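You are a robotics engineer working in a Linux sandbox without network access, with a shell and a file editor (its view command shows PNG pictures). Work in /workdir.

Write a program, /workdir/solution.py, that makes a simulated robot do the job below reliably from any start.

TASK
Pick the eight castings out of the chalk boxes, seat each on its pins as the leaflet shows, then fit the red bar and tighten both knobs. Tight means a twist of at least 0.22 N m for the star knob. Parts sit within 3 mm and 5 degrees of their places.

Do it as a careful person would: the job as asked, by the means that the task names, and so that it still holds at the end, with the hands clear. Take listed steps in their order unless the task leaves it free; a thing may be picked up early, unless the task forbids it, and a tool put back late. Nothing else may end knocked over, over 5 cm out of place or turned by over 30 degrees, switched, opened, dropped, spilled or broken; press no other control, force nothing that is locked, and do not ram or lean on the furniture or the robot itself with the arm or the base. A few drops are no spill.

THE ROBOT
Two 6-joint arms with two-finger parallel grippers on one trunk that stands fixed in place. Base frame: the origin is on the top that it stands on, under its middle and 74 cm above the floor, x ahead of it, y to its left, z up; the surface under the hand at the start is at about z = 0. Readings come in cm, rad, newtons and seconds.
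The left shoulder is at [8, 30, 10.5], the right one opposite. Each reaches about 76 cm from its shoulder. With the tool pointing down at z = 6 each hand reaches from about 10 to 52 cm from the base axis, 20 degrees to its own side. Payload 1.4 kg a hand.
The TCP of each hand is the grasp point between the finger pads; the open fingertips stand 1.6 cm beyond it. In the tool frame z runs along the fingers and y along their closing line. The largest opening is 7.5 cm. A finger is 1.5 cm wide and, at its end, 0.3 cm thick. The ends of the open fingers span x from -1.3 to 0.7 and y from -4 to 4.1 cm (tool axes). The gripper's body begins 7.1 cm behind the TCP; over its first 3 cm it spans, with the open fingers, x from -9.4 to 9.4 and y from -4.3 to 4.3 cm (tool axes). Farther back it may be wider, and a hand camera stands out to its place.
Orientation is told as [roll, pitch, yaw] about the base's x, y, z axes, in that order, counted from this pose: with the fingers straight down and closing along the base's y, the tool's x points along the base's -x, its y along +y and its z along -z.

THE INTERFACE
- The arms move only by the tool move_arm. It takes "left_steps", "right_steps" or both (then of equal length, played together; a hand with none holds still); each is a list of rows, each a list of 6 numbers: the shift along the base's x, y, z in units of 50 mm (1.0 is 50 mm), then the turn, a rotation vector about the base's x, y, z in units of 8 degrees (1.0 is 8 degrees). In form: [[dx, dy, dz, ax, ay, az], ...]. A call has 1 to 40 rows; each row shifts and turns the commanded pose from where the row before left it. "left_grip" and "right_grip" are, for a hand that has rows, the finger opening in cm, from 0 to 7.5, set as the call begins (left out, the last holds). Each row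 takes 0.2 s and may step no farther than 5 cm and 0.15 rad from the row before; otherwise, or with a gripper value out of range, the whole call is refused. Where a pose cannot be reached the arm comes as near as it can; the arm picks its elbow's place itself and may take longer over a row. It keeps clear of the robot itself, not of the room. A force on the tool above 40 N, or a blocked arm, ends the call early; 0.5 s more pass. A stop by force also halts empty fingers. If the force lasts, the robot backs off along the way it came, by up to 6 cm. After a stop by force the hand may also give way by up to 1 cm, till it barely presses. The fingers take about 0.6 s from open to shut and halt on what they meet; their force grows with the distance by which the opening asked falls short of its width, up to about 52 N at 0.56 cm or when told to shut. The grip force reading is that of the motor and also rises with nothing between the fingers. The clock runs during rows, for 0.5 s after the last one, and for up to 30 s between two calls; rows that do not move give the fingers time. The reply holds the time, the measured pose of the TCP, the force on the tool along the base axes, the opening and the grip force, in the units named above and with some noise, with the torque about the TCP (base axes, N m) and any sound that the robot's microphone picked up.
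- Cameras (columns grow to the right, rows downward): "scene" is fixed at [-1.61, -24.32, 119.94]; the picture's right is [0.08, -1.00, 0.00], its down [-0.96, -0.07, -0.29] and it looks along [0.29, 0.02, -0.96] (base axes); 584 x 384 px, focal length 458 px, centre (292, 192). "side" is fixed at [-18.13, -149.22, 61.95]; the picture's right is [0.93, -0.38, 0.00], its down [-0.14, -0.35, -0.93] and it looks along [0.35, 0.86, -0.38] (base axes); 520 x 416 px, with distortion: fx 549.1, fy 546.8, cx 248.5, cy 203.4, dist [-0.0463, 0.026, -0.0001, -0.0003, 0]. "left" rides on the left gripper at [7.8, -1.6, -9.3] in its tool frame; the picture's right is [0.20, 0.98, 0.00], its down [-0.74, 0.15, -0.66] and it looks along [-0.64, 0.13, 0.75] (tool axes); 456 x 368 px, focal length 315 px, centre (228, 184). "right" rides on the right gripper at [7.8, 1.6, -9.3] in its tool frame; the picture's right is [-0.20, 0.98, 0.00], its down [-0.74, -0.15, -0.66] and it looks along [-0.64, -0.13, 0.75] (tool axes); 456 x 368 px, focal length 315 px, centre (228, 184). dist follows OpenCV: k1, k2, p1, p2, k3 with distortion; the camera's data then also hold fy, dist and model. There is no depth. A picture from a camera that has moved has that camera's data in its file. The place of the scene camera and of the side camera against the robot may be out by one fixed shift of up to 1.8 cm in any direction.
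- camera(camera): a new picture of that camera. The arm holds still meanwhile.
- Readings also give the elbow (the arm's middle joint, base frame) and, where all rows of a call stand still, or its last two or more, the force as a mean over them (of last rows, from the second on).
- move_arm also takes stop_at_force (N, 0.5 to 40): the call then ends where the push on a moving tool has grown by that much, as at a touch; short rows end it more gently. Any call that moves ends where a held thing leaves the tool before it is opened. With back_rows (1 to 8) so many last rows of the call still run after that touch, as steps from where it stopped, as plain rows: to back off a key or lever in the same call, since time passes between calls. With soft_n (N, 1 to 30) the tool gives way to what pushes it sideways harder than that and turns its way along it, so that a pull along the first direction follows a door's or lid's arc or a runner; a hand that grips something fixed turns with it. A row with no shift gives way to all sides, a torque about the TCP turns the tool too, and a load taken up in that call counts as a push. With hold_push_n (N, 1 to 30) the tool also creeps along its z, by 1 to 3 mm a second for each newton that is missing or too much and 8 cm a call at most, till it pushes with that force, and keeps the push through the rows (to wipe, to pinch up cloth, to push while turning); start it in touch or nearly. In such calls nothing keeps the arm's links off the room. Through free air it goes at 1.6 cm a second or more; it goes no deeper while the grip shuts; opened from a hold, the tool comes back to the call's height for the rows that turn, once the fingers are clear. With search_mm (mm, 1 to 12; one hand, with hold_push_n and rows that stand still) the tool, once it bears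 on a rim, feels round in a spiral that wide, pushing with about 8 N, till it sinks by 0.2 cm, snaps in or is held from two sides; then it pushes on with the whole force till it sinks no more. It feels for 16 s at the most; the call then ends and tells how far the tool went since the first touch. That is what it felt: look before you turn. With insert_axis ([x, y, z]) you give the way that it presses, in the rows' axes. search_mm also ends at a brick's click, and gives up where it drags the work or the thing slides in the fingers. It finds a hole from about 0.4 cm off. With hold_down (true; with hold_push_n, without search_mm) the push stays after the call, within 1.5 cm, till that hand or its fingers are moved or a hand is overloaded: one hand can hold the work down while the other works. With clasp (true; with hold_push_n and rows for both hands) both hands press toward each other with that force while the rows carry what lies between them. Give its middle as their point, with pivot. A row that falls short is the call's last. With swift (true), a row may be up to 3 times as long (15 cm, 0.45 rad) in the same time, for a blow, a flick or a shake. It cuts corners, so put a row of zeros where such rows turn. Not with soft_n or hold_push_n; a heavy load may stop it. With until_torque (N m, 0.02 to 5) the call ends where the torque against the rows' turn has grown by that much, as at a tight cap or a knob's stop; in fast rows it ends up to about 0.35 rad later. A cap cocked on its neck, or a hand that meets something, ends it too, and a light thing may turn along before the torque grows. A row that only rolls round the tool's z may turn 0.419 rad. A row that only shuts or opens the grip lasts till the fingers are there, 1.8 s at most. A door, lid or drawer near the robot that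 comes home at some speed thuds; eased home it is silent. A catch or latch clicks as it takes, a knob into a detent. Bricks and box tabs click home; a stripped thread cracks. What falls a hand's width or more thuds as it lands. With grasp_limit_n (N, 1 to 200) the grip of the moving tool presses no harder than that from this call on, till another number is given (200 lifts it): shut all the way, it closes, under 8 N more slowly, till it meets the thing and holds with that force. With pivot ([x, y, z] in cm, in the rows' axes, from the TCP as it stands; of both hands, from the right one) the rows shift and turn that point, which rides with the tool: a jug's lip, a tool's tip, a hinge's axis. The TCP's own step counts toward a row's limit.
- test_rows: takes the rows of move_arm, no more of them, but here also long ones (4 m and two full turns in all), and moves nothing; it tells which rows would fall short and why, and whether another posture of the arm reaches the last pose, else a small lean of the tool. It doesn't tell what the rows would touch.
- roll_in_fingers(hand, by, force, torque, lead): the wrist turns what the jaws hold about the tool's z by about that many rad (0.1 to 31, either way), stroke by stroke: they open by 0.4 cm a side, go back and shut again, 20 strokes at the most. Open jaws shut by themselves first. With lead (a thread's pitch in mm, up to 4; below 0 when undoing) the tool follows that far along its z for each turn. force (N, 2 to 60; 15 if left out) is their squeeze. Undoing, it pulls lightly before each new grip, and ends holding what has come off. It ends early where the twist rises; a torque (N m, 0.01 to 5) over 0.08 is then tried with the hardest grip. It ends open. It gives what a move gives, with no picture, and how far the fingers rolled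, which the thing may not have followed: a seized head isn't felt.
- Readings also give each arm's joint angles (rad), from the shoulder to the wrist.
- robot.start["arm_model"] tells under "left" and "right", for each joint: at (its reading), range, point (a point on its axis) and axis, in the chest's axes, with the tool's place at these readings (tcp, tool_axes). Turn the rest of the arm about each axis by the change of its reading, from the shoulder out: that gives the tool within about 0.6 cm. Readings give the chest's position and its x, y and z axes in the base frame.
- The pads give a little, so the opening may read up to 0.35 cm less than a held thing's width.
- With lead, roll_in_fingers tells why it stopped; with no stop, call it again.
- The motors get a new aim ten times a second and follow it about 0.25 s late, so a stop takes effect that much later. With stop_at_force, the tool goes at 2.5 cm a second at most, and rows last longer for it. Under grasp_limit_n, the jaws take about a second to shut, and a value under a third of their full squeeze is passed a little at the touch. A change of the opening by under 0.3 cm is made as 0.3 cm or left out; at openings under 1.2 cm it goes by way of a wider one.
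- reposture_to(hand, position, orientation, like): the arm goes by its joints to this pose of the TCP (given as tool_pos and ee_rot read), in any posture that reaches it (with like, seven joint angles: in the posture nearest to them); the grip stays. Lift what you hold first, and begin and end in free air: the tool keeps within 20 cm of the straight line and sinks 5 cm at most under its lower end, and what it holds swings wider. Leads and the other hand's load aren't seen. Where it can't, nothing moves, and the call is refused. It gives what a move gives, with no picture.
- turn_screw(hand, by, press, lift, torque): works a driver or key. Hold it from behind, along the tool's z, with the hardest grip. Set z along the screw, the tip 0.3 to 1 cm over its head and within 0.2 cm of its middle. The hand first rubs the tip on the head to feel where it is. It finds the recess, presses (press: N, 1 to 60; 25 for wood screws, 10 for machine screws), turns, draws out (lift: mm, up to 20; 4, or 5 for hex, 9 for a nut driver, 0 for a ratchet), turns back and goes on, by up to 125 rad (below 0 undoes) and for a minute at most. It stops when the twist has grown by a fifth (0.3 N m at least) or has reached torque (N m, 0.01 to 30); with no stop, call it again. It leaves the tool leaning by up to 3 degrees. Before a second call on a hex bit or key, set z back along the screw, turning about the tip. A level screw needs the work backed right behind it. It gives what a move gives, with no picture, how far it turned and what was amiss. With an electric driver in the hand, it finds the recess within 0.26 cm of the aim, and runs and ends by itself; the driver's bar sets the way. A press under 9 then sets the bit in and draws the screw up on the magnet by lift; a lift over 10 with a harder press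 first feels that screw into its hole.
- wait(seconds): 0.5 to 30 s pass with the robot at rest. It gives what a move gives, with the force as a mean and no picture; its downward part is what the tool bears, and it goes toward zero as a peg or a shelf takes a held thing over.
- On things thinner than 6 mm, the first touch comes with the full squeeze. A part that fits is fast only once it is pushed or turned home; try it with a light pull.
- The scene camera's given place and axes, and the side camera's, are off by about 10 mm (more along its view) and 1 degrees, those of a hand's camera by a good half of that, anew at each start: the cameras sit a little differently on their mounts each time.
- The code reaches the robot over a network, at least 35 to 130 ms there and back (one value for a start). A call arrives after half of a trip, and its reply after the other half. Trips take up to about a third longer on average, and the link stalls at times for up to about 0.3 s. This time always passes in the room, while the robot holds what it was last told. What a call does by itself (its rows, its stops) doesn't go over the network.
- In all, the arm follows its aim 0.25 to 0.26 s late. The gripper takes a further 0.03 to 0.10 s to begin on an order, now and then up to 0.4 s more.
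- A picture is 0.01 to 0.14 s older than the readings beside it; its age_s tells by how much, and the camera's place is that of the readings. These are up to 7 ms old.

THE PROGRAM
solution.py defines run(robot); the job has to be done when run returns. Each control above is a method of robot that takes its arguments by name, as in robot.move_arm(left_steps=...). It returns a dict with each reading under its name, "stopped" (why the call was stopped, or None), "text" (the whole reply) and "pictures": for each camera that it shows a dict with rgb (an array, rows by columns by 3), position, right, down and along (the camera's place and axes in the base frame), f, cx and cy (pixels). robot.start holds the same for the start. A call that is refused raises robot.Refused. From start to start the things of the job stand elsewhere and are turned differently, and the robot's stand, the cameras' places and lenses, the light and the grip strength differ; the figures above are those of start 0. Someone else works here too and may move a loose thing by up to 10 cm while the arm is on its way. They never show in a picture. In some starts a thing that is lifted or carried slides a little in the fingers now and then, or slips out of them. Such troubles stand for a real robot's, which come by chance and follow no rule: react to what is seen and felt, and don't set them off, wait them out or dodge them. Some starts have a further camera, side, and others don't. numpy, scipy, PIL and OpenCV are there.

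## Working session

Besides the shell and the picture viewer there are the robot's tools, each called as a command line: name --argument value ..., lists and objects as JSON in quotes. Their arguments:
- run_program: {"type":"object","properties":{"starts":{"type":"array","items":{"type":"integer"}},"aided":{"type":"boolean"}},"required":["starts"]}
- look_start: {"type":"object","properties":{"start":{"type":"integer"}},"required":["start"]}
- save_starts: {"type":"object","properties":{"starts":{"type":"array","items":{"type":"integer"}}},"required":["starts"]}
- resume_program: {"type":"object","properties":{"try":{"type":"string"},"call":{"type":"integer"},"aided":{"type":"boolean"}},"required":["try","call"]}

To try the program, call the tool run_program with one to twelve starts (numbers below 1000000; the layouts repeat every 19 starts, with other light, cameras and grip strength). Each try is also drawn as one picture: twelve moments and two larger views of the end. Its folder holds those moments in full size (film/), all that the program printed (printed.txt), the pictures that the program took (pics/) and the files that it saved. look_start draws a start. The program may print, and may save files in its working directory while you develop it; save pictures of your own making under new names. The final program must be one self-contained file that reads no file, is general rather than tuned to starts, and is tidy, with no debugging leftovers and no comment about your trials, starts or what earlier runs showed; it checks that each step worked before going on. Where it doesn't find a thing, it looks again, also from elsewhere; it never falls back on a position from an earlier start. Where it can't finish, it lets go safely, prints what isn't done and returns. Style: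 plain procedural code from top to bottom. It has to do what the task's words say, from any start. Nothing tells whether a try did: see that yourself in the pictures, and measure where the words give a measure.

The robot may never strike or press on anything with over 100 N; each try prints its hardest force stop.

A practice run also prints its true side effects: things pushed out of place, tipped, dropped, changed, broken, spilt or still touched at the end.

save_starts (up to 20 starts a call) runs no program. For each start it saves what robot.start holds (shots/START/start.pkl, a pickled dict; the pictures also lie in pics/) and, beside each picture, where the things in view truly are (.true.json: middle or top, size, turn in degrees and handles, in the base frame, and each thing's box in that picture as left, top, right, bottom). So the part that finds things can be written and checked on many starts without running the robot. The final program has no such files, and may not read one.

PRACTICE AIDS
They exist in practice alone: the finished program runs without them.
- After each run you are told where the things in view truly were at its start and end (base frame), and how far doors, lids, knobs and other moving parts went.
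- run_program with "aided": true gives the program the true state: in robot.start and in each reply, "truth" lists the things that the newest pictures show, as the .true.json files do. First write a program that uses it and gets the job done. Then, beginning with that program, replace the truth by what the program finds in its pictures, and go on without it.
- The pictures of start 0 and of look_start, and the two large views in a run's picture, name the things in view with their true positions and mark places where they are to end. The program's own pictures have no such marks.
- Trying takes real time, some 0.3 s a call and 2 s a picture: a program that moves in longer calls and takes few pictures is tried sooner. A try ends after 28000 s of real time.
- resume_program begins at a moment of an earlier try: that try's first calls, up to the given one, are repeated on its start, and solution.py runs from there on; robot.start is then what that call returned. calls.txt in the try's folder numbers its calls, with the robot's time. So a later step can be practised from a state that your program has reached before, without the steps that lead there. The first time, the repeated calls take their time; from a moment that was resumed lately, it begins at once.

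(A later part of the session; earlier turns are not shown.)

```bash
cd /workdir && cat src/80_handle.py src/90_run.py
```

```text
# ---------------------------------------------------------------- taking, carrying and setting down

def pick(job, arm, name, grip, spare):
    """Takes a thing that has just been seen on the table and lifts it, aiming by sight on the way down."""
    model = job["models"][name]
    on_thing, width = model["grips"][grip], model["widths"][grip]
    if model["kind"] == "knob" or spare < SPARE:
        set_fingers(job, arm, min(OPEN, width + spare))
    else:
        open_hand(job, arm)
    draw_maps(job)
    over = room_above(job, job["places"][name] @ on_thing, arm["gap"], model["hull"][:, 2].max() + 0.5)
    if not travel(job, arm, backed(job["places"][name] @ on_thing, over + 2.0)):
        return False
    for search in (1.5, 0.6):
        pic = look(job, arm)
        fit = match_near(pic, model, job["places"][name], search, 6 * DEG, ON_TABLE)
        if not convincing(fit, 0.65):
            slide(job, arm, backed(pic["tool"], 2.0), 2.0)
            return False
        note_sighting(job, pic, name, fit)
        if search > 1:
            steer(job, arm, backed(job["places"][name] @ on_thing, over), width, 0.25)
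    if arm["gap"] > width + spare + 0.3:
        set_fingers(job, arm, width + spare)
    if take(job, arm, name, on_thing, width, over):
        slide(job, arm, backed(tool_of(job, arm), 4.0), 1.0)
    return arm["thing"] is not None


def steer(job, arm, goal, width, tolerance):
    """Brings the fingertips, this far apart, to where the goal puts them. False if they stay far off."""
    tips = np.array([(0, way * width / 2, TIP) for way in (-1, 1)])
    slide(job, arm, goal, 0.8)
    settle(job, arm, goal, tips, tolerance, 2)
    return miss_of(job, arm, goal, tips) < 0.7


def take(job, arm, name, on_thing, width, over):
    """Goes down from this far over a thing and shuts the fingers on it. The arm notes its pose in the tool's frame."""
    if not steer(job, arm, job["places"][name] @ on_thing, width, 0.18):
        slide(job, arm, backed(tool_of(job, arm), over + 1.0), 0.8)
        return False
    held, opening = inv(tool_of(job, arm)) @ job["places"][name], arm["gap"]
    if job["models"][name]["kind"] == "knob":
        # Jaws that snap shut on the edge of a round thing shoot it away.
        set_fingers(job, arm, 0.0, GENTLE)
    set_fingers(job, arm, 0.0)
    if abs(arm["gap"] - width) > 0.8:
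        let_go(job, arm, opening)
        return False
    arm["thing"], arm["held"] = job["models"][name], shift(y=inv(on_thing)[1, 3] - held[1, 3]) @ held
    forget(job, name)
    draw_maps(job)
    return True


def let_go(job, arm, opening):
    """Opens the fingers and draws them straight back. A thing that they held is taken to stay where it is."""
    tool = tool_of(job, arm)
    if arm["thing"]:
        job["places"][arm["thing"]["name"]], arm["thing"] = thing_of(job, arm), None
    set_fingers(job, arm, min(OPEN, opening))
    slide(job, arm, backed(tool, 4.2), 0.8)


def check_hold(job, arm, pic):
    """Notes how the thing sits in the fingers, as this picture shows it. False if it isn't seen there."""
    model, held = arm["thing"], arm["held"]
    fit = match_near(pic, model, pic["tool"] @ held, 0.5, 8 * DEG, IN_HAND)
    if fit["match"] < 0.8:
        tilts = (9, 3) if model["kind"] == "bar" else (30, 6)
        slid = [pic["tool"] @ shift(z=z) @ turn(y=tilt * DEG) @ held for z, tilt in grid_of((0.6, 0.6), tilts)]
        shifts = at_height(grid_of((1.5, 0.15), (1.5, 0.15)), 0.0)
        tried = [best_shift(pic, model["channel"], edges_of(model, pic, pose)[::2], pose, shifts) for pose in slid]
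        other = match_near(pic, model, max(tried, key=lambda entry: entry[1])[0], 0.25, 4 * DEG, IN_HAND)
        fit = other if other["match"] > max(fit["match"] + 0.1, 0.8) else fit
    if fit["match"] < 0.6:
        return False
    seen = inv(pic["tool"]) @ fit["pose"]
    arm["held"] = seen @ shift((inv(seen) @ held)[0, 3]) if model["kind"] == "bar" else seen
    return True


def set_down(job, arm, pose):
    """Lowers the held thing till it meets the table in this pose, and lets go."""
    if any(arm["thing"] and travel(job, arm, backed(pose @ inv(arm["held"]), 3.5)) for _ in range(3)):
        if arm["thing"] and arm["held"][2, 2] < -0.6:
            check_hold(job, arm, look(job, arm))
        for rise in (1.4, 0.0):
            if arm["thing"]:
                z = -0.3 if arm["thing"]["kind"] == "knob" and tilt_of(pose) < 5 * DEG else 0.1
                slide(job, arm, backed(shift(z=z) @ pose @ inv(arm["held"]), rise), 0.5, touching=not rise)
    let_go(job, arm, arm["gap"] + SPARE)


# ---------------------------------------------------------------- fitting things to the jig

def see_nest(job, arm, pic):
    """The jig's pose in the picture of a hand that holds a thing. By a stud, the fitted bar shows it best."""
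    jig = see_jig(job, pic)
    if arm["thing"]["kind"] == "knob":
        bar, pic = job["models"]["red bar"], dict(pic, hidden=pic["hidden"].copy())
        hide(pic, pic["tool"] @ arm["held"], grid_of((2.2, 4.4), (2.2, 4.4), (1.5, 3.0)) + [0, 0, 1.5])
        fit = match_near(pic, bar, jig @ bar["nest"], 0.4, 0, np.array([0.01, 0.01, 0.01, 0.3, 0.3, 0.15]))
        if fit["match"] > 0.7 and fit["good"].sum() > 30:
            jig = learn(job, aim_camera(job, pic), lambda belief: jig_of(belief) @ bar["nest"], fit) @ inv(bar["nest"])
    return jig


def line_up(job, arm, target, tries):
    """Brings the held thing to this pose on the jig, by sight. Returns where that is for the arm, or None."""
    for attempt in range(tries + 1):
        pic = look(job, arm)
        if not arm["thing"] or not check_hold(job, arm, pic):
            return None
        marks, tolerance = arm["thing"]["marks"], 0.17 if arm["thing"]["kind"] == "casting" else 0.13
        goal = see_nest(job, arm, pic) @ target
        misses = apply(thing_of(job, arm), marks) - apply(goal, marks)
        aside = norm(misses[:, :2], axis=1).max()
        if attempt == tries or (aside < tolerance and abs(misses[:, 2]).max() < 0.3):
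            return goal if aside < 0.6 else None
        if slide(job, arm, goal @ inv(arm["held"]), 0.6):
            settle(job, arm, goal @ inv(arm["held"]), apply(arm["held"], marks), tolerance, 2)


def view_bar_end(job, arm):
    """Brings the free hand to where it looks across the held bar's nearer end. Returns that hand, or None."""
    helper, jig = other_arm(job, arm), jig_of(job["belief"])
    target = apply(jig, (0, np.sign(BASE[helper["side"]][1]) * BAR_HALF[0], STUD_TOP))
    draw_maps(job, standing=arm)
    cost, pose = view_from(job, helper["side"], target, yaw_of(jig), (22, 26, 30, 36, 42), 25.0)
    open_hand(job, helper)
    arrived = np.isfinite(cost) and swing_to(job, helper, joints_for(job, helper["side"], pose))
    draw_maps(job)
    return helper if arrived else None


def check_bar_end(job, arm, helper):
    """Notes how the bar sits lengthwise in the fingers, which only the other hand's camera can see."""
    pic = look(job, arm)
    check_hold(job, arm, pic)
    expected = inv(see_jig(job, pic)) @ thing_of(job, arm)
    pic = look(job, helper)
    jig = see_jig(job, pic)
    rows, columns = np.indices(pic["hidden"].shape)
    along = on_plane(pic, inv(jig) @ pic["pose"], np.dstack([columns, rows]), expected[2, 3])[0][..., 1]
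    pic["hidden"] = np.maximum(pic["hidden"], along * np.sign(BASE[helper["side"]][1]) < 7).astype(np.float32)
    fit = match_near(pic, arm["thing"], jig @ expected, 1.5, 0, np.array([0.02, 0.01, 0.02, 0.6, 0.3, 0.15]))
    if fit["match"] > 0.6:
        arm["held"] = arm["held"] @ shift((inv(jig @ expected) @ fit["pose"])[0, 3])


def lower(job, arm, above, depth):
    """Lowers the held thing from this pose in stages, feeling round where it comes to rest. True if it went down."""
    spiral = [shift(*0.45 * np.sin(a / 4) * np.array([np.cos(a), np.sin(a)])) for a in np.linspace(0, 4 * np.pi, 33)]
    for share in (0.4, 0.7, 1.0):
        goal = shift(z=-share * depth) @ above @ inv(arm["held"])
        slide(job, arm, goal, 0.35, touching=True)
        if arm["thing"] and tool_of(job, arm)[2, 3] > goal[2, 3] + 0.5:
            drive(job, arm, joints_for(job, arm["side"], spiral @ goal), touching=True)
        if not arm["thing"] or tool_of(job, arm)[2, 3] > goal[2, 3] + 0.5:
            return False
    return True


def seat(job, arm, turned):
    """Gets the held thing onto its pins or studs; a knob till its thread has taken. The hand keeps its hold."""
    model, helper = arm["thing"], None
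    nest, hover = model["nest"] @ turn(z=turned), model["entry"] + HOVER
    if not travel(job, arm, jig_of(job["belief"]) @ shift(z=hover + 1.0 + model["weight"]) @ nest @ inv(arm["held"])):
        return False
    if model["kind"] == "bar" and line_up(job, arm, shift(z=hover + 0.3) @ nest, 2) is not None:
        helper = view_bar_end(job, arm)
    for nudge in NUDGES:
        if helper and arm["thing"]:
            check_bar_end(job, arm, helper)
        above = line_up(job, arm, shift(*nudge, hover) @ nest, 4)
        if above is None:
            return False
        if start_thread(job, arm, above) if model["kind"] == "knob" else lower(job, arm, above, hover):
            return True
        if arm["thing"]:
            slide(job, arm, above @ inv(arm["held"]), 0.6)
    return False


def check_off(job, arm, name):
    """Counts a thing as done if the hand's camera sees it in its nest, from where it is or from farther off."""
    model = job["models"][name]
    if norm((job["places"][name] - jig_of(job["belief"]) @ model["nest"])[:2, 3]) > 1.5:
        return False
    for distance in (None, 22, 30):
        nest = jig_of(job["belief"]) @ model["nest"]
        if distance:
            draw_maps(job)
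            cost, pose = view_from(job, arm["side"], nest[:3, 3], 0.0, distance + np.arange(0, 12, 3), 1.0)
            if not np.isfinite(cost) or not travel(job, arm, pose):
                continue
        open_hand(job, arm)
        pic = look(job, arm)
        fit_nest = see_jig(job, pic) @ model["nest"]
        fit = match_near(pic, model, fit_nest, 0.25, np.pi / 6 * (model["kind"] == "knob"), ON_TABLE)
        misses = apply(inv(fit_nest) @ fit["pose"], model["marks"]) - model["marks"]
        if convincing(fit) and (abs(misses) < IN_NEST[model["kind"]]).all():
            claim(job, name, nest)
            job["done"].add(name)
            return True
    return False


# ---------------------------------------------------------------- the job

def new_job(robot):
    models = [*map(casting_model, NESTS), bar_model(), knob_model("left knob", 1), knob_model("right knob", -1)]
    return {"robot": robot, "arms": {side: new_arm(robot.start, side) for side in SIDES},
            "models": {model["name"]: model for model in models},
            "outlines": jig_map(), "jig": jig_model(), "body": body_model(), "belief": np.zeros(len(DOUBT)),
            "doubt": np.diag(DOUBT ** 2), "scene fix": np.eye(4), "jig seen": False, "leaflet": None,
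            "places": {}, "sure": set(), "done": set(), "fallen": set(), "stuck": set(), "dead ends": [],
            "bare": np.zeros(MAP[1], bool)}


def get_bearings(job):
    """Parks the arms, finds the jig and the leaflet, calibrates both arms, and surveys the table."""
    draw_maps(job)
    for arm in job["arms"].values():
        drive(job, arm, joint_path(arm["q"], TUCKED + [arm["q"][0], 0, 0, 0, 0, 0], 0.0, 5.0), rest=0)
    for posture in (AWAY, ASIDE, AWAY):
        for arm in job["arms"].values():
            park(job, arm, posture)
        pic = scene_picture(job)
        score, rough = spot_rectangle(pic, "blue", PLATE_HALF, PLATE_TOP)
        if score >= 0.2:
            break
    else:
        return False
    job["belief"][JIG_AT] = *rough[:2, 3], yaw_of(rough), PLATE_TOP
    job["jig seen"], job["leaflet"] = True, spot_leaflet(pic, rough)
    draw_maps(job)
    for side in sorted(SIDES, key=lambda side: -norm(rough[:2, 3] - BASE[side])):
        views = JIG_VIEWS if norm(rough[:2, 3] - BASE[side]) < 48 else JIG_VIEWS[:3]
        if not calibrate(job, job["arms"][side], views) and not calibrate(job, job["arms"][side], JIG_VIEWS[::-1]):
            return False
    job["scene fix"] = shift(*(jig_of(job["belief"]) - rough)[:2, 3])
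    pic["pose"] = job["scene fix"] @ pic["given"]
    job["leaflet"] = spot_leaflet(pic, jig_of(job["belief"]))
    survey(job, pic)
    return True


def install(job, name):
    """Gets one thing into its place on the jig, starting over from a new look after each mishap."""
    model = job["models"][name]
    for _ in range(12):
        if name in job["fallen"]:
            recover(job, name, job["places"][name], 18.0)
            job["fallen"].discard(name)
        if name in job["done"] | job["stuck"] or not find(job, name):
            return
        plan = plan_move(job, name) or plan_move(job, name, LEAST_SPARE)
        if plan is None:
            return
        arm, origin = job["arms"][plan["side"]], levelled(job["places"][name], 0.0)
        if not pick(job, arm, name, plan["grip"], plan["spare"]):
            note_setback(job, name, plan)
        elif plan["spot"] is not None:
            set_down(job, arm, plan["spot"])
        elif not seat(job, arm, plan["turn"]):
            if arm["thing"]:
                note_setback(job, name, plan)
                set_down(job, arm, origin)
        elif model["kind"] == "knob":
            tighten(job, arm)
        else:
            let_go(job, arm, arm["gap"] + (1.1 if model["kind"] == "casting" else SPARE))
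            if not check_off(job, arm, name):
                job["fallen"].add(name)
        if arm["gap"] < 0.5:
            let_go(job, arm, 0.0)


def load_jig(job):
    """The leaflet's steps in their order. A thing that fails is tried again after the others."""
    for step in (list(NESTS), ["red bar"], ["left knob", "right knob"]):
        for name in step + step:
            install(job, name)
        if not job["done"].issuperset(step):
            return


def clear_away(job):
    """Lays down whatever a hand still holds, and parks the arms."""
    draw_maps(job)
    for arm in job["arms"].values():
        if arm["thing"]:
            spots = free_spots(job, arm["thing"])
            spots = spots[leeway(job, arm["side"], spots @ inv(arm["held"])) > 0]
            here = thing_of(job, arm)
            set_down(job, arm, min(spots, key=lambda spot: norm(spot - here), default=levelled(here, 0.0)))
        park(job, arm, ASIDE)


def run(robot):
    job = new_job(robot)
    try:
        if get_bearings(job):
            load_jig(job)
    except (robot.Refused, cv2.error, ValueError) as error:
        print("Stopped:", error)
    clear_away(job)
    left = [name for name in job["models"] if name not in job["done"]]
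    print("Not done: " + ", ".join(left) if left else "Done: castings seated, bar fitted, both knobs tight.")
```

```bash
cd /workdir && cat src/50_arm.py src/65_things.py
```

```text
# ---------------------------------------------------------------- the arms

def read_pose(reply, side):
    T = shift(*reply[side + "_tool_pos"])
    T[:3, :3] = Rotation.from_euler("xyz", reply[side + "_ee_rot"]).as_matrix()
    return T @ DOWN


def new_arm(start, side):
    tool = read_pose(start, side)
    mount = inv(tool) @ prepared(start["pictures"][side])["given"]
    return dict(side=side, q=inverse(side, tool), command=inverse(side, tool), bias=np.zeros(6), trail=TRAIL.copy(),
                gap=start[side + "_finger_gap"], given_mount=mount, mount=mount, in_step=True, thing=None, held=None)


def joint_errors(errors, q):
    """How far the joints truly lie from their readings: offsets, and sag as the arm stretches."""
    forearm = np.sin(q[..., 1] + q[..., 2])
    total = errors[:6] + np.zeros_like(q)
    total[..., 1] += errors[6] * (np.sin(q[..., 1]) + forearm - 1.3)
    total[..., 2] += errors[7] * (forearm - 0.9)
    return total


def pose_at(belief, side, q):
    errors = belief[ARM_AT[side]]
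    return forward(side, q + joint_errors(errors, q)) @ turn(*errors[8:])


def tool_of(job, arm):
    return pose_at(job["belief"], arm["side"], arm["q"])


def joints_for(job, side, T):
    """The joint readings at which the tool truly has this pose."""
    errors = job["belief"][ARM_AT[side]]
    q = inverse(side, T @ turn(*-errors[8:]))
    return q - joint_errors(errors, q - errors[:6])


def body_gap(side, q):
    """How far the hand and the forearm stay from the robot's own body at a stack of joint readings."""
    tool = forward(side, q)
    out = np.stack([np.cos(q[..., 0]), np.sin(q[..., 0])], -1)
    wrist = (tool @ [-TCP_OUT, 0, -HAND, 1])[..., :2] - BASE[side]
    nearest = BASE[side] + out * np.clip(-out @ BASE[side], 0, norm(wrist, axis=-1))[..., None]
    balls, gaps = apply_each(tool, GUARDS[:, :3]), []
    for x, y, *half, rounding in BODY:
        beyond = abs(balls - [x, y, 0]) - half
        gaps.append(norm(np.maximum(beyond, 0), axis=-1) + np.minimum(beyond.max(-1), 0) - rounding - GUARDS[:, 3])
    return np.minimum(np.min(gaps, (0, -1)), norm(nearest, axis=-1) - POST_ROOM)


def leeway(job, side, poses):
    """How far the joints stay from their limits at these poses, in rad; nearness to the body counts alike."""
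    q, (low, high) = joints_for(job, side, poses), JOINT_RANGE[side]
    bend = q[..., 2] + job["belief"][ARM_AT[side]][2] - low[2]
    room = np.minimum((np.minimum(q - low, high - q) - TRAIL).min(-1), bend)
    near = (room > -0.1) & (poses[..., 0, 3] < 26)
    room[near] = np.minimum(room[near], 0.05 * (body_gap(side, q[near]) - 0.5))
    return room


def other_arm(job, arm):
    return job["arms"][SIDES[arm["side"] == "left"]]


def thing_of(job, arm):
    return tool_of(job, arm) @ arm["held"]


def send(job, arm, rows, **options):
    """One call of move_arm. False if it ended early, which leaves the arm's command about where the arm is.

    A thing that has slipped out of the fingers is taken to lie below them.
    """
    reply = job["robot"].move_arm(**{arm["side"] + "_steps": rows}, **options)
    for side, each in job["arms"].items():
        each["q"] = inverse(side, read_pose(reply, side))
        each["gap"], each["twist"] = reply[side + "_finger_gap"], reply[side + "_torque"][2]
    if arm["thing"] and arm["gap"] < 0.5:
        job["fallen"].add(arm["thing"]["name"])
        job["places"][arm["thing"]["name"]], arm["thing"] = levelled(thing_of(job, arm), 0.0), None
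    if reply["stopped"] or ("out of reach" in reply["text"] and np.any(rows)):
        arm["command"], arm["in_step"] = arm["q"].copy(), False
        return False
    return True


def get_in_step(job, arm):
    """Gives the arm its command outright, as rows only add to a command that an early end left unknown."""
    pose = forward(arm["side"], arm["command"]) @ DOWN
    try:
        job["robot"].reposture_to(hand=arm["side"], position=pose[:3, 3].tolist(),
                                  orientation=Rotation.from_matrix(pose[:3, :3]).as_euler("xyz").tolist())
    except job["robot"].Refused:
        return
    arm["in_step"] = send(job, arm, [[0.0] * 6])


def rows_for(arm, commands):
    """The rows of move_arm that lead through these joint commands."""
    rows = []
    for q in np.clip(commands, *JOINT_RANGE[arm["side"]]):
        before, after = forward(arm["side"], arm["command"]), forward(arm["side"], q)
        row = np.r_[(after - before)[:3, 3] / 5, untwist(after @ inv(before))[:3] / (8 * DEG)]
        parts = int(max(norm(row[:3]), norm(row[3:])) / 0.98) + 1
        rows += [(row / parts).tolist()] * parts
        arm["command"] = q
    return rows


def sag(arm, path):
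    """How far the joints give under the held thing's weight, along a path of joint readings."""
    if not arm["thing"]:
        return 0.0
    heights = forward(arm["side"], path[:, None] + 1e-3 * np.eye(7, 6))[..., 2, :] @ arm["held"][:, 3]
    return arm["thing"]["weight"] * GIVE * (heights[:, :6] - heights[:, 6:]) / 1e-3


def drive(job, arm, path, rest=2, touching=False, **options):
    """Follows a path of joint readings, each joint led by as much as it trails. False if it was stopped."""
    path = np.vstack([arm["q"], path])
    ways, way, last = np.zeros_like(path), np.zeros(6), path[0]
    for k, q in enumerate(path):
        moves = abs(q - last) * LEVER > 0.04
        ways[k] = way = np.where(moves, np.sign(q - last), way)
        last = np.where(moves, q, last)
    ways = np.where(ways == 0, ways[(ways != 0).argmax(0), np.arange(6)], ways)
    lead = ways * arm["trail"]
    lead[:, 1] *= 0.3 + 0.6 * (np.sin(path[:, 1]) + np.sin(path[:, 1] + path[:, 2]))
    commands = np.where(ways == 0, arm["command"], path + arm["bias"] + lead + sag(arm, path))
    if "until_torque" in options:
        # The stop goes by the axis of the first row's turn, so that row only rolls.
        commands = np.vstack([arm["command"] + [0, 0, 0, 0, 0, 0.01 * ways[0, 5]], commands])
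    rows = rows_for(arm, commands) + [[0.0] * 6] * rest
    if not all(send(job, arm, rows[k:k + 40], **options) for k in range(0, len(rows), 40)):
        return False
    if not touching:
        miss = np.clip(path[-1] - arm["q"], -TRAIL, TRAIL) * abs(way) * (0.5 if len(path) < 8 else 0.2)
        arm["bias"] = np.clip(0.9 * arm["bias"] + miss, -1.3 * TRAIL, 1.3 * TRAIL)
        arm["trail"] = np.clip(arm["trail"] + 0.3 * miss * way, 0.6 * TRAIL, 1.5 * TRAIL)
    return True


def slide(job, arm, goal, pace=1.0, **options):
    """Moves the tool along a straight line, by about pace cm a row."""
    start = tool_of(job, arm)
    way = untwist(inv(start) @ goal)
    count = int(max(norm(way[3:]), 25 * norm(way[:3])) / pace) + 1
    poses = np.array([start @ twist(way * k / count) for k in range(1, count + 1)])
    return drive(job, arm, joints_for(job, arm["side"], poses), **options)


def miss_of(job, arm, goal, points):
    """How far the worst of these points of the tool lies from where the goal puts it."""
    return norm(apply(tool_of(job, arm), points) - apply(goal, points), axis=1).max()


def settle(job, arm, goal, points, tolerance, tries=4):
    for _ in range(tries):
        if miss_of(job, arm, goal, points) < tolerance or not slide(job, arm, goal):
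            break


def set_fingers(job, arm, opening, force=FIRM):
    send(job, arm, [[0.0] * 6], grasp_limit_n=force, **{arm["side"] + "_grip": float(opening)})


def open_hand(job, arm):
    if arm["gap"] < OPEN - 0.5:
        set_fingers(job, arm, OPEN)


def joint_path(start, goal, lift, pace):
    """Joint readings from start to goal, drawn toward the tucked posture on the way by this share."""
    t = np.linspace(0, 1, 101)[:, None]
    swing = np.clip((t - 0.2 * lift) / (1 - 0.4 * lift), 0, 1)
    path = start + swing * (goal - start)
    path[:, 1:5] += lift * np.clip(np.minimum(t, 1 - t) / 0.25, 0, 1) * (TUCKED - path)[:, 1:5]
    length = np.r_[0, np.cumsum(norm(np.diff(path, axis=0) * np.maximum(LEVER, 37), axis=1) + 1e-6)]
    count = int(length[-1] / pace) + 3
    share = np.arange(1, count + 1) / count
    ease = min(0.5, 2.5 / count)
    share = np.cumsum(np.minimum(np.minimum(share, 1 - share + 0.5 / count) / ease, 1))
    return np.stack([np.interp(share / share[-1] * length[-1], length, joint) for joint in path.T], 1)


def swing_to(job, arm, q):
    """Goes through free air to these joint readings, no higher than it has to."""
    best, points = None, hand_points(arm["gap"])
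    if arm["thing"]:
        points = np.r_[points, apply(arm["held"], arm["thing"]["relief"][::41])]
    for lift in (0, 0.1, 0.2, 0.35, 0.5, 0.75, 1.0):
        path = np.vstack([arm["q"], joint_path(arm["q"], q, lift, 1.5)])
        poses = pose_at(job["belief"], arm["side"], path)
        room = clearance(job["wide map"], poses, points)
        room = np.minimum(room, body_gap(arm["side"], path) - 1.0)
        steps = np.arange(len(room))
        wanted = np.minimum(1.2, np.minimum(room[0] + 0.1 * steps, room[-1] + 0.1 * steps[::-1]) - 0.3)
        if best is None or (room - wanted).min() > best[0]:
            best = ((room - wanted).min(), lift)
        if best[0] >= 0:
            break
    arrived = drive(job, arm, joint_path(arm["q"], q, best[1], 3.5 if arm["thing"] else 5.0))
    if arrived and not arm["in_step"]:
        get_in_step(job, arm)
    return arrived


def park(job, arm, posture):
    q = posture * [np.sign(BASE[arm["side"]][1]), 1, 1, 1, 1, 1]
    if abs(arm["q"] - q)[:4].max() > 0.15:
        swing_to(job, arm, np.r_[q[:5], np.clip(arm["q"][5], -1, 1)])


def travel(job, arm, goal):
    """Takes the tool to a pose in free air, once the other arm is out of its way."""
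    other = other_arm(job, arm)
    if other["q"][0] * np.sign(BASE[other["side"]][1]) < ASIDE[0] - 0.2:
        park(job, other, ASIDE)
    return swing_to(job, arm, joints_for(job, arm["side"], goal))


# ---------------------------------------------------------------- room to move

def hand_points(gap):
    """Points on the fingers, the gripper's body and its camera, in tool axes."""
    fingers = [(x, way * (gap / 2 + y), z) for way in (-1, 1)
               for level in np.linspace(FINGER_SECTIONS[:-1], FINGER_SECTIONS[1:], 4).reshape(-1, 5)
               for z, back, front, inner, outer in [level]
               for x in np.linspace(back, front, 4) for y in (inner, outer)]
    body = grid_of((5.0, 2.5), (4.3, 4.3), (7.0, 3.5)) + [-TCP_OUT, 0, -14.1]
    camera = grid_of((1.6, 1.6), (3.2, 1.6), (1.5, 3.0)) + [7.8, 0, -9.3]
    return np.r_[fingers, body, camera]


def map_cells(xy):
    return np.clip(np.rint((xy - MAP[0]) / MAP_CELL).astype(int), 0, np.array(MAP[1]) - 1)


def heights_over(heights, poses, points):
    """For each pose, how high each of these points of the tool is over what stands below it."""
    world = apply_each(poses, points)
    cells = map_cells(world[..., :2])
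    return world[..., 2] - heights[cells[..., 0], cells[..., 1]]


def clearance(heights, poses, points):
    return heights_over(heights, poses, points).min(1)


def raise_map(heights, points):
    cells = map_cells(points[:, :2])
    np.maximum.at(heights, (cells[:, 0], cells[:, 1]), points[:, 2])


def disc(x, y, radius, z):
    xy = grid_of(*[(radius, MAP_CELL / 2)] * 2)
    return at_height(xy[norm(xy, axis=1) <= radius] + [x, y], z)


def leaflet_face(ends, beyond):
    """Points on the sloping front of the leaflet's stand, given the ends of its foot, and this far beyond its sides."""
    start, end = ends
    xy = grid_of((5.0, MAP_CELL / 2), (norm(end - start) / 2 + beyond, MAP_CELL / 2)) + [5, 0]
    stand = flat(*(start + end) / 2, np.arctan2(start[0] - end[0], end[1] - start[1]))
    return apply(stand, at_height(xy, 1.5 + xy[:, 0] * LEAFLET_SLOPE))


def draw_maps(job, without=None, standing=None):
    """Height maps of all that stands on the table, grown by a small margin and by a wide one."""
    heights = np.zeros(MAP[1], np.float32)
    for x, y, radius, z in FIXTURES:
        raise_map(heights, disc(x, y, radius, z))
    heights[map_cells(np.array([WALL_X, 0]))[0]:] = 100
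    if job["jig seen"]:
        raise_map(heights, apply(jig_of(job["belief"]), job["jig"]["relief"]))
    for name, T in job["places"].items():
        if name != without:
            raise_map(heights, apply(T, job["models"][name]["relief"]))
    if standing is not None:
        hand = apply(tool_of(job, standing), grid_of((10.0, 0.5), (5.0, 0.5), (10.0, 2.0)) - [0, 0, 10])
        raise_map(heights, at_height(hand[:, :2], 100.0))
    for key, cells, beyond in (("close map", 3, -1.0), ("wide map", 13, 1.0)):
        if job["leaflet"] is not None:
            raise_map(heights, leaflet_face(job["leaflet"], beyond))
        job[key] = cv2.dilate(heights, cv2.getStructuringElement(cv2.MORPH_ELLIPSE, (cells, cells)))


# ---------------------------------------------------------------- keeping track of the loose things

def match_near(pic, model, T, search, swing, spread):
    """Fits a model near the pose T: within search cm along its own level, and within the angle swing."""
    step = max(0.12, search / 12)
    shifts = grid_of((search, step), (search, step), (0.7 * (search > 1), 0.7))
    angle = step / norm(model["hull"][:, :2], axis=1).max()
    poses = [T @ turn(z=k * angle) for k in range(-int(swing / angle), int(swing / angle) + 1, 2)] + [T]
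    tried = [best_shift(pic, model["channel"], edges_of(model, pic, pose)[::2], pose, shifts) for pose in poses]
    pose = max(tried, key=lambda entry: entry[1])[0]
    for reaches in ((6, 4), (2.5, 1.5)):
        prior = T @ levelled(inv(T) @ pose, 0.0)
        fit = fit_edges(pic, model["channel"], edges_of(model, pic, pose), prior, spread, pose, reaches)
        pose = fit["pose"]
    return fit


def convincing(fit, share=0.75):
    return fit["match"] > share and fit["seen"] > 0.3


def overlap(job, name, T, other, U):
    """Whether two things at these poses would stand on the same ground."""
    if norm(T[:2, 3] - U[:2, 3]) > 24:
        return False
    a, b = (apply(pose, job["models"][n]["relief"][::19])[:, :2] for n, pose in ((name, T), (other, U)))
    near = cdist(a, b) < 0.3
    return max(near.any(0).mean(), near.any(1).mean()) > 0.12


def claim(job, name, T):
    """Notes where a thing lies; whatever else was thought to lie there doesn't."""
    for other, place in list(job["places"].items()):
        if other != name and other not in job["done"] and overlap(job, name, T, other, place):
            forget(job, other)
    job["places"][name] = T
    job["sure"].add(name)


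def forget(job, name):
    job["places"].pop(name, None)
    job["sure"].discard(name)


def note_sighting(job, pic, name, fit):
    """Takes a fit of a thing that lies flat on the table as its place, and learns from it."""
    job["belief"][LOOSE_AT] = *fit["pose"][:2, 3], yaw_of(fit["pose"])
    job["doubt"][LOOSE_AT, :] = job["doubt"][:, LOOSE_AT] = 0
    job["doubt"][LOOSE_AT, LOOSE_AT] = np.diag(DOUBT[LOOSE_AT] ** 2)
    claim(job, name, levelled(learn(job, pic, loose_of, fit)))


def loose_names(job, kind):
    return [name for name, model in job["models"].items() if model["kind"] == kind and name not in job["done"]]


def beside_jig(job, T):
    """Whether this place is on the table, off the jig and within the arms' range."""
    xy = apply(inv(jig_of(job["belief"])), T[:3, 3])[:2]
    return (abs(xy) > PLATE_HALF).any() and min(norm(T[:2, 3] - BASE[side]) for side in SIDES) < 72


def recognise(job, pic, name, middle, half):
    """Looks for a thing around this point in a hand's picture. Other castings are noted too."""
    model, corner, size, cell = job["models"][name], middle[:2] - half, (2 * half, 2 * half), half / 100
    if model["kind"] == "casting":
        spots = spot_castings(pic, [job["models"][n] for n in loose_names(job, "casting")], corner, size, cell)
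        distinct = []
        for score, other, T in spots:
            if score > 0.25 and not any(n == other and norm(U - T) < 1 for n, U in distinct):
                distinct.append((other, T))
        fits = [(other, match_near(pic, job["models"][other], T, 0.25, 0, ON_TABLE)) for other, T in distinct[:16]]
        fits = [(other, fit) for other, fit in fits if fit["good"].reshape(-1, 2 * RING_POINTS).mean(1).min() > 0.5]
    elif model["kind"] == "knob":
        spots = spot_knobs(pic, corner, size, cell)
        fits = [(name, match_near(pic, model, T, 0.8, 30 * DEG, ON_TABLE)) for _, T in spots]
    else:
        T = spot_rectangle(pic, "red", BAR_HALF, 1.0)[1]
        fits = [(name, match_near(pic, model, T, 3.0, 4 * DEG, ON_TABLE))]
    taken = {}
    for other, fit in sorted(fits, key=lambda entry: -entry[1]["match"]):
        T = fit["pose"]
        if (convincing(fit) and fit["seen"] > 0.55 and other not in taken and beside_jig(job, T) and abs(T[2, 3]) < 1.0
                and not any(overlap(job, other, T, n, U["pose"]) for n, U in taken.items())):
            taken[other] = fit
            claim(job, other, levelled(T, 0.0))
    if name in taken:
        note_sighting(job, pic, name, taken[name])
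    return name in taken


def survey(job, pic):
    """Gives rough places to the things that no hand camera has confirmed, from a scene picture."""
    if job["leaflet"] is not None:
        hide(pic, np.eye(4), leaflet_face(job["leaflet"], 0.0))
    note_bare_table(job, pic)
    wanted = [name for name in job["models"] if name not in job["sure"]]
    spots = spot_castings(pic, [job["models"][name] for name in wanted if name in NESTS], *TABLE, 0.2)
    if "red bar" in wanted:
        score, T = spot_rectangle(pic, "red", BAR_HALF, 1.0)
        spots.append((score, "red bar", T))
    for score, T in spot_knobs(pic, *TABLE, 0.2):
        left = T[1, 3] > job["belief"][JIG_AT][1]
        spots += [(0.4 + 0.3 * score - 0.02 * (left != (name == "left knob")), name, T)
                  for name in wanted if job["models"][name]["kind"] == "knob"]
    for name in wanted:
        forget(job, name)
    for score, name, T in sorted(spots, key=lambda entry: -entry[0]):
        if (score > 0.45 and name not in job["places"] and beside_jig(job, T)
                and not any(overlap(job, name, T, other, U) for other, U in job["places"].items())
                and not any(other == name and norm(T[:2, 3] - U[:2, 3]) < 3 for other, U in job["dead ends"])):
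            job["places"][name] = T
    draw_maps(job)


def view_place(job, name, target, wide, wish=None):
    """Looks at a point of the table with the hand that sees it best, and tells if the thing is there."""
    draw_maps(job)
    options = []
    for side in SIDES:
        wished = wish is not None and wish[0] == side
        yaw = wish[1] if wished else np.arctan2(target[1] - BASE[side][1], target[0] - BASE[side][0])
        cost, pose = view_from(job, side, target, yaw, (30, 33, 36, 40) if wide else (20, 23, 26, 30, 36), 3.0)
        options.append((cost - 6 * wished, side, pose))
    cost, side, pose = min(options, key=lambda option: option[0])
    if not np.isfinite(cost):
        return False
    arm = job["arms"][side]
    open_hand(job, arm)
    return travel(job, arm, pose) and recognise(job, look(job, arm), name, target, 17 if wide else 12)


def find(job, name):
    """Gets a close look at a thing: where it was last seen, then by the scene camera, then all over the table."""
    job["dead ends"] = []
    for attempt in range(4):
        if name not in job["places"]:
            for arm in job["arms"].values():
                park(job, arm, (AWAY, ASIDE)[attempt == 2])
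            survey(job, scene_picture(job))
        if name in job["places"]:
            place, wish = job["places"][name], None
            plan = plan_move(job, name, ferry=False)
            if plan and name != "red bar":
                wish = plan["side"], yaw_of(place @ job["models"][name]["grips"][plan["grip"]] @ DOWN)
            for wide in (name == "red bar", True):
                if name in job["places"] and view_place(job, name, place[:3, 3] + [0, 0, 1.5], wide, wish):
                    return True
                wish = None
            if name not in job["places"] or not recover(job, name, place, 0.0):
                job["dead ends"].append((name, place))
                forget(job, name)
            if name in job["done"]:
                return False
    for x, y in sorted(grid_of((27, 18), (72, 18)) + [29, 0], key=lambda xy: xy[1]):
        if beside_jig(job, shift(x, y)) and view_place(job, name, np.array([x, y, 1.5]), True):
            return True
    return False
```

```bash
cd /workdir && cat sm.sh; ./sm.sh 18 230 233 239 242 237 | head -120
```

```text
#!/bin/bash
# sm.sh RUN START... : drop/recover summary
r=$1; shift
for s in "$@"; do echo "== $s"; grep -aE "DROPPED|recover|pics [0-9]|set_upright|STOPPED|Traceback|note_setback" runs/0${r}_start$s/log.txt | grep -v "torque grew" | sed -e 's/  */ /g' -e 's/; the commanded.*//' -e 's/skew=<[^>]*yaw \([-0-9.]*\) tilt \([0-9.]*\)>/sk\1,\2/' | cut -c1-${W:-170} | head -${N:-40}; done
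== 230
 49 142.6 note_setback far hub carrier {side=right grip=34 spot=<19.00 -48.00 0.00 yaw 45.0 tilt 0.0> turn=0.00 spare=2.00}
 56 163.9 note_setback far hub carrier {side=left grip=112 spot=<16.00 0.00 0.00 yaw 105.0 tilt 0.0> turn=0.00 spare=2.00}
 119 285.9 note_setback drop link {side=right grip=4 spot=None turn=0.00 spare=2.00}
 133 304.0 note_setback drop link {side=right grip=6 spot=None turn=0.00 spare=2.00}
 265 539.1 STOPPED stopped in row 6 (right hand): the held thing left the tool
 265 539.1 note_setback near steering arm {side=right grip=33 spot=None turn=0.00 spare=2.00}
 267 542.2 recover near steering arm <15.92 10.76 0.00 yaw 156.6 tilt 0.0> 18.00
 280 577.1 pics 73 found True [16.22 11.91 1.02] 1 TRUE [16.4, 11.3, 1.0] y61 t0
 341 686.3 STOPPED stopped in row 6 (right hand): the held thing left the tool
 343 689.4 recover red bar <46.81 -28.77 0.00 yaw -76.9 tilt 0.0> 18.00
 354 704.1 pics 92 found True [ 48.74 -31.36 0.9 ] 2 TRUE [48.4, -32.1, 1.2] y-90 t0
 365 730.3 STOPPED stopped in row 8 (right hand): the held thing left the tool
 367 733.4 recover red bar <44.57 -27.61 0.00 yaw -61.6 tilt 0.0> 18.00
 378 748.5 pics 99 found True [ 48.56 -29.59 0.9 ] 4 TRUE [48.1, -30.4, 1.2] y-86 t0
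 413 817.1 note_setback left knob {side=left grip=159 spot=<19.00 0.00 0.00 yaw -15.0 tilt 0.0> turn=0.00 spare=2.00}
 415 819.7 STOPPED stopped in row 4 (left hand): the force on the tool passed its limit at 40 N (the readings are from after the stop)
== 233
 319 610.6 recover left knob <60.60 -32.20 0.00 yaw 0.0 tilt 0.0> 0.00
 327 623.4 pics 90 found False [ 62.02 -35.43 0.55] 53 TRUE [38.0, -19.4, 1.4] y-25 t0
 337 672.3 recover left knob <13.20 40.60 0.00 yaw 0.0 tilt 0.0> 0.00
 506 1119.0 recover right knob <60.60 -32.20 0.00 yaw 0.0 tilt 0.0> 0.00
 514 1132.0 pics 127 found False [ 62.01 -35.44 0.6 ] 52 TRUE [12.5, 40.2, 1.4] y-178 t0 [27.0, 35.8, 6.0] y103 t0
 523 1177.9 recover right knob <13.20 40.40 0.00 yaw 0.0 tilt 0.0> 0.00
 613 1414.6 recover right knob <60.60 -32.20 0.00 yaw 0.0 tilt 0.0> 0.00
 621 1427.6 pics 171 found False [ 62.04 -35.45 0.56] 54 TRUE [12.5, 40.2, 1.4] y-178 t0 [27.0, 35.8, 6.0] y103 t0
 630 1472.8 recover right knob <13.20 40.60 0.00 yaw 0.0 tilt 0.0> 0.00
== 239
 39 133.8 STOPPED stopped in row 8 (right hand): the held thing left the tool
 41 137.3 recover far steering arm <39.26 -24.64 0.00 yaw 58.1 tilt 0.0> 18.00
 53 161.1 pics 15 found True [ 39.81 -25.49 0.71] 0 TRUE [38.9, -26.4, 1.0] y-27 t0
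 185 390.8 note_setback drop link {side=left grip=4 spot=None turn=0.00 spare=2.00}
 229 457.4 note_setback far caliper bracket {side=left grip=14 spot=<19.00 42.00 0.00 yaw 135.0 tilt 0.0> turn=0.00 spare=2.00}
 238 482.4 note_setback far caliper bracket {side=right grip=4 spot=None turn=0.00 spare=2.00}
 253 506.0 note_setback far caliper bracket {side=right grip=14 spot=<19.00 -12.00 0.00 yaw -75.0 tilt 0.0> turn=0.00 spare=2.00}
 262 533.5 note_setback far caliper bracket {side=left grip=13 spot=<19.00 42.00 0.00 yaw 105.0 tilt 0.0> turn=0.00 spare=2.00}
 278 567.9 note_setback far caliper bracket {side=right grip=14 spot=<19.00 -12.00 0.00 yaw -75.0 tilt 0.0> turn=0.00 spare=2.00}
 290 609.6 note_setback far caliper bracket {side=right grip=4 spot=None turn=0.00 spare=2.00}
 350 721.2 STOPPED stopped in row 8 (left hand): the held thing left the tool
 350 721.2 note_setback near caliper bracket {side=left grip=4 spot=<22.00 45.00 0.00 yaw 105.0 tilt 0.0> turn=0.00 spare=2.00}
 352 724.5 recover near caliper bracket <47.67 47.57 0.00 yaw 51.1 tilt 0.0> 18.00
 363 742.0 pics 90 found True [47.45 47.87 0.8 ] 3 TRUE [48.3, 47.0, 1.0] y-28 t0
 651 1387.1 note_setback right knob {side=right grip=35 spot=<22.00 -21.00 0.00 yaw -105.0 tilt 0.0> turn=0.00 spare=2.00}
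== 242
 81 214.7 STOPPED stopped in row 6 (right hand): the held thing left the tool
 83 217.9 recover far hub carrier <29.92 -8.16 0.00 yaw 0.7 tilt 0.0> 18.00
 94 233.4 pics 25 found True [27.13 -3.75 1.13] 0 TRUE [27.5, -3.4, 1.0] y-105 t0
== 237
 194 394.3 STOPPED stopped in row 7 (left hand): the held thing left the tool
 194 394.3 note_setback wishbone {side=left grip=13 spot=None turn=0.00 spare=2.00}
 196 397.5 recover wishbone <13.19 9.06 0.00 yaw 135.7 tilt 0.0> 18.00
 207 415.0 pics 55 found True [14.03 7.27 0.85] 1 TRUE [14.2, 6.9, 1.0] y46 t0
 343 651.1 note_setback left knob {side=left grip=179 spot=<22.00 51.00 0.00 yaw 15.0 tilt 0.0> turn=0.00 spare=2.00}
```

```bash
cd /workdir && cat pl.py | head -30; python pl.py 18 230 400 430 | cut -c1-220 | head -70
```

```text
import sys,re,glob
# pl.py RUN START [from_call [to_call [skip,words]]] : compact log (at most 70 lines)
d=glob.glob('/workdir/runs/%03d_start%s'%(int(sys.argv[1]),sys.argv[2]))[0]
a=int(sys.argv[3]) if len(sys.argv)>3 else 0; b=int(sys.argv[4]) if len(sys.argv)>4 else 10**9
skip=sys.argv[5].split(',') if len(sys.argv)>5 else []; n=0
for l in open(d+'/log.txt'):
    m=re.match(r'\s*(\d+) +\d+\.\d ',l)
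    if not m or not a<=int(m[1])<=b or any(s in l for s in skip): continue
    print(re.sub(r' +',' ',l.strip())[:200]); n+=1
    if n>=70: print('...'); break
400 793.4 look #112 <32.44 -25.65 9.09 yaw 90.6 tilt 8.7>
400 793.4 match red bar 1.00 seen 0.25 d [0.14 0.03 0. ] [ 0.18 0. -0. ]
400 793.4 hold True [-0.14 0.03 0.02] [-0. -0.01 0. ] TRUE [32.1, -25.1, 7.3] y90 t2
400 793.4 jig n 638 0.94 [ 0.63 -0.03 -0.17] [ 0.15 -0.15 -0.03]
400 793.4 => <32.40 -24.80 5.95 yaw 90.5 tilt 0.5>
400 793.4 lower right <32.40 -24.80 5.95 yaw 90.5 tilt 0.5> 2.40
401 795.3 drive r 3 err [-0.03 0.08 0.35] dq [ 0.3 -0.03 -0.75 0.97 -0.17 0.25] F [2.1, 1.3, -0.9] Mz -0.07 gap 1.36
402 797.3 drive r 4 err [-0.06 0.04 0.26] dq [-0.01 -0.16 -0.47 0.73 0.22 0.26] F [0.2, 0.8, -2.4] Mz -0.07 gap 1.36
403 799.0 drive r 3 err [-0.1 -0.04 0.16] dq [ 0.02 -0.46 0.08 0.25 -0.06 0.2 ] F [-0.8, 0.9, -2.1] Mz 0.02 gap 1.36
403 799.0 => True
403 799.0 => True
403 799.0 let_go right 3.36
404 800.2 fingers 3.4 gap 3.37 force 0.0
405 802.5 drive r 6 err [ 0.17 0.08 -0.16] dq [ 0.12 0.62 -0.23 -0.15 -0.04 0.03] F [0.0, 0.6, -2.8] Mz -0.02 gap 3.37
405 802.5 check_off right red bar
406 803.5 fingers 7.5 gap 7.51 force 0.0
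407 803.5 look #113 <32.38 -26.38 10.94 yaw 91.1 tilt 8.7>
407 803.5 jig n 603 0.98 [ 0.6 0.34 -0.1 ] [ 0.09 -0.14 -0.02]
407 803.5 match red bar 0.96 seen 0.58 d [0.05 0.25 0.07] [-0.27 -0.01 0.18]
407 803.5 TRUE [32.0, -25.1, 5.0] y90 t0
407 803.5 => True
407 803.5 CHECKPOINT install red bar
407 803.5 CHECKPOINT install left knob
407 803.5 find left knob
407 803.5 plan left knob <61.00 3.40 0.00 yaw 0.0 tilt 0.0> None
408 809.9 drive r 14 err [-0.1 0.14 -0.26] dq [ 0.03 -0.28 0.86 -0.36 -0.13 -0.11] F [-1.1, 3.3, -2.5] Mz 0.05 gap 7.51
409 814.0 drive l 15 err [ 1.7 -0.74 1.24] dq [ -0. 11.07 -23.58 12.2 0.36 0.41] F [1.3, -0.7, 1.8] Mz 0.04 gap 7.45
410 814.0 look #114 <57.43 5.17 8.85 yaw -25.3 tilt 30.3>
410 814.0 recognise left knob [61. 3.4 1.5] 12
410 814.0 match left knob 0.89 seen 1.00 d [ 0.15 -0.04 25.89] [ 0.62 -0.48 -0.18]
410 814.0 => True
410 814.0 => True
411 814.0 scene #115
411 814.0 plan left knob <60.48 3.77 -0.05 yaw 25.9 tilt 0.0> {side=left grip=159 spot=<19.00 0.00 0.00 yaw -15.0 tilt 0.0> turn=0.00 spare=2.00} lean 44 cost 3.6
411 814.0 pick left left knob 159 2.00
412 816.3 fingers 5.4 gap 5.47 force 0.1
413 817.1 TEXT left hand out of reach, approached as far as the arm can: row 1 (row 1: the arm can't take that pose from this posture; short by 1.6 cm and 0.087 rad)
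413 817.1 drive l 12 err [ 0.91 -1.22 2.76] dq [ -2.25 24.6 -56.32 43.8 7.25 7.84] F [-3.1, 0.8, 0.7] Mz 0.09 gap 5.47
413 817.1 => False
413 817.1 note_setback left knob {side=left grip=159 spot=<19.00 0.00 0.00 yaw -15.0 tilt 0.0> turn=0.00 spare=2.00}
413 817.1 find left knob
413 817.1 plan left knob <60.48 3.77 -0.05 yaw 25.9 tilt 0.0> None
414 818.4 fingers 7.5 gap 7.45 force 0.0
415 819.7 STOPPED stopped in row 4 (left hand): the force on the tool passed its limit at 40 N (the readings are from after the stop); the commanded pose is now the measured one
415 819.7 TEXT stopped in row 4 (left hand): the force on the tool passed its limit at 40 N (the readings are from after the stop); the commanded pose is now the measured one
415 819.7 drive l 8 err [-1.45 0.62 -5.96] dq [ -0.1 15.4 -17.83 15.86 0. -0.32] F [-0.4, 0.6, 1.0] Mz 0.03 gap 7.45
416 822.1 drive l 6 err [ 0.05 0.04 -0.2 ] dq [ 0.11 0.46 -0.35 0.25 -0.06 0.22] F [7.0, -2.9, 2.9] Mz -0.04 gap 7.45
417 822.9 reposture_to
419 823.6 look #116 <47.08 10.16 16.70 yaw -25.2 tilt 19.2>
419 823.6 recognise left knob [60.48 3.77 1.45] 17
419 823.6 match left knob 0.90 seen 1.00 d [ 0.1 0.02 25.09] [ 1.44 -0.58 -0.12]
419 823.6 => True
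419 823.6 => True
420 823.6 scene #117
420 823.6 plan left knob <60.28 4.08 -0.01 yaw 25.1 tilt 0.0> {side=left grip=148 spot=<19.00 0.00 0.00 yaw 15.0 tilt 0.0> turn=0.00 spare=2.00} lean 38 cost 4.5
420 823.6 pick left left knob 148 2.00
421 825.9 fingers 5.8 gap 5.75 force 0.0
422 828.9 drive l 9 err [-0.25 -0.18 0.54] dq [-0.38 -1.53 1.76 -1.08 0.51 0.33] F [-0.7, 0.1, 1.7] Mz 0.11 gap 5.75
423 828.9 look #118 <57.70 6.50 7.23 yaw -49.9 tilt 38.6>
423 828.9 match left knob 0.91 seen 1.00 d [-0.15 0.15 -0.61] [-0.04 -0.09 -0.28]
424 831.0 drive l 4 err [-0.06 0.13 0.33] dq [ 0.06 -1.2 1.67 -1.06 0.04 -0.4 ] F [-6.9, 3.2, -1.0] Mz 0.08 gap 5.75
425 832.3 drive l 1 err [-0.04 -0.08 -0.03] dq [-0.06 0.09 -0.12 0.08 -0.04 0.33] F [-5.8, 2.0, -0.9] Mz -0.02 gap 5.75
426 832.3 look #119 <58.77 5.50 4.54 yaw -50.1 tilt 38.0>
426 832.3 match left knob 0.90 seen 1.00 d [-0.42 -0.39 0.2 ] [-0.23 -0.47 -0.07]
426 832.3 take left left knob <-0.09 0.35 2.63 yaw -75.0 tilt 38.0> 3.80 2.04
427 834.4 drive l 4 err [ 0.07 -0.01 0.16] dq [-0.03 0.21 -0.77 0.53 0.18 0.05] F [-7.1, 3.9, -0.6] Mz -0.08 gap 5.75
428 835.8 drive l 1 err [-0.24 0.05 -0.41] dq [-0.04 0.02 0.63 -0.04 0.02 0.1 ] F [7.6, -1.9, 0.5] Mz 0.0 gap 5.75
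429 837.1 drive l 1 err [ 0.2 -0.14 0.19] dq [-0.03 0.1 -0.37 -0.31 -0.07 0.04] F [-0.9, 0.9, -1.5] Mz 0.02 gap 5.75
430 839.3 fingers 0.0 gap 3.67 force 6.7
```

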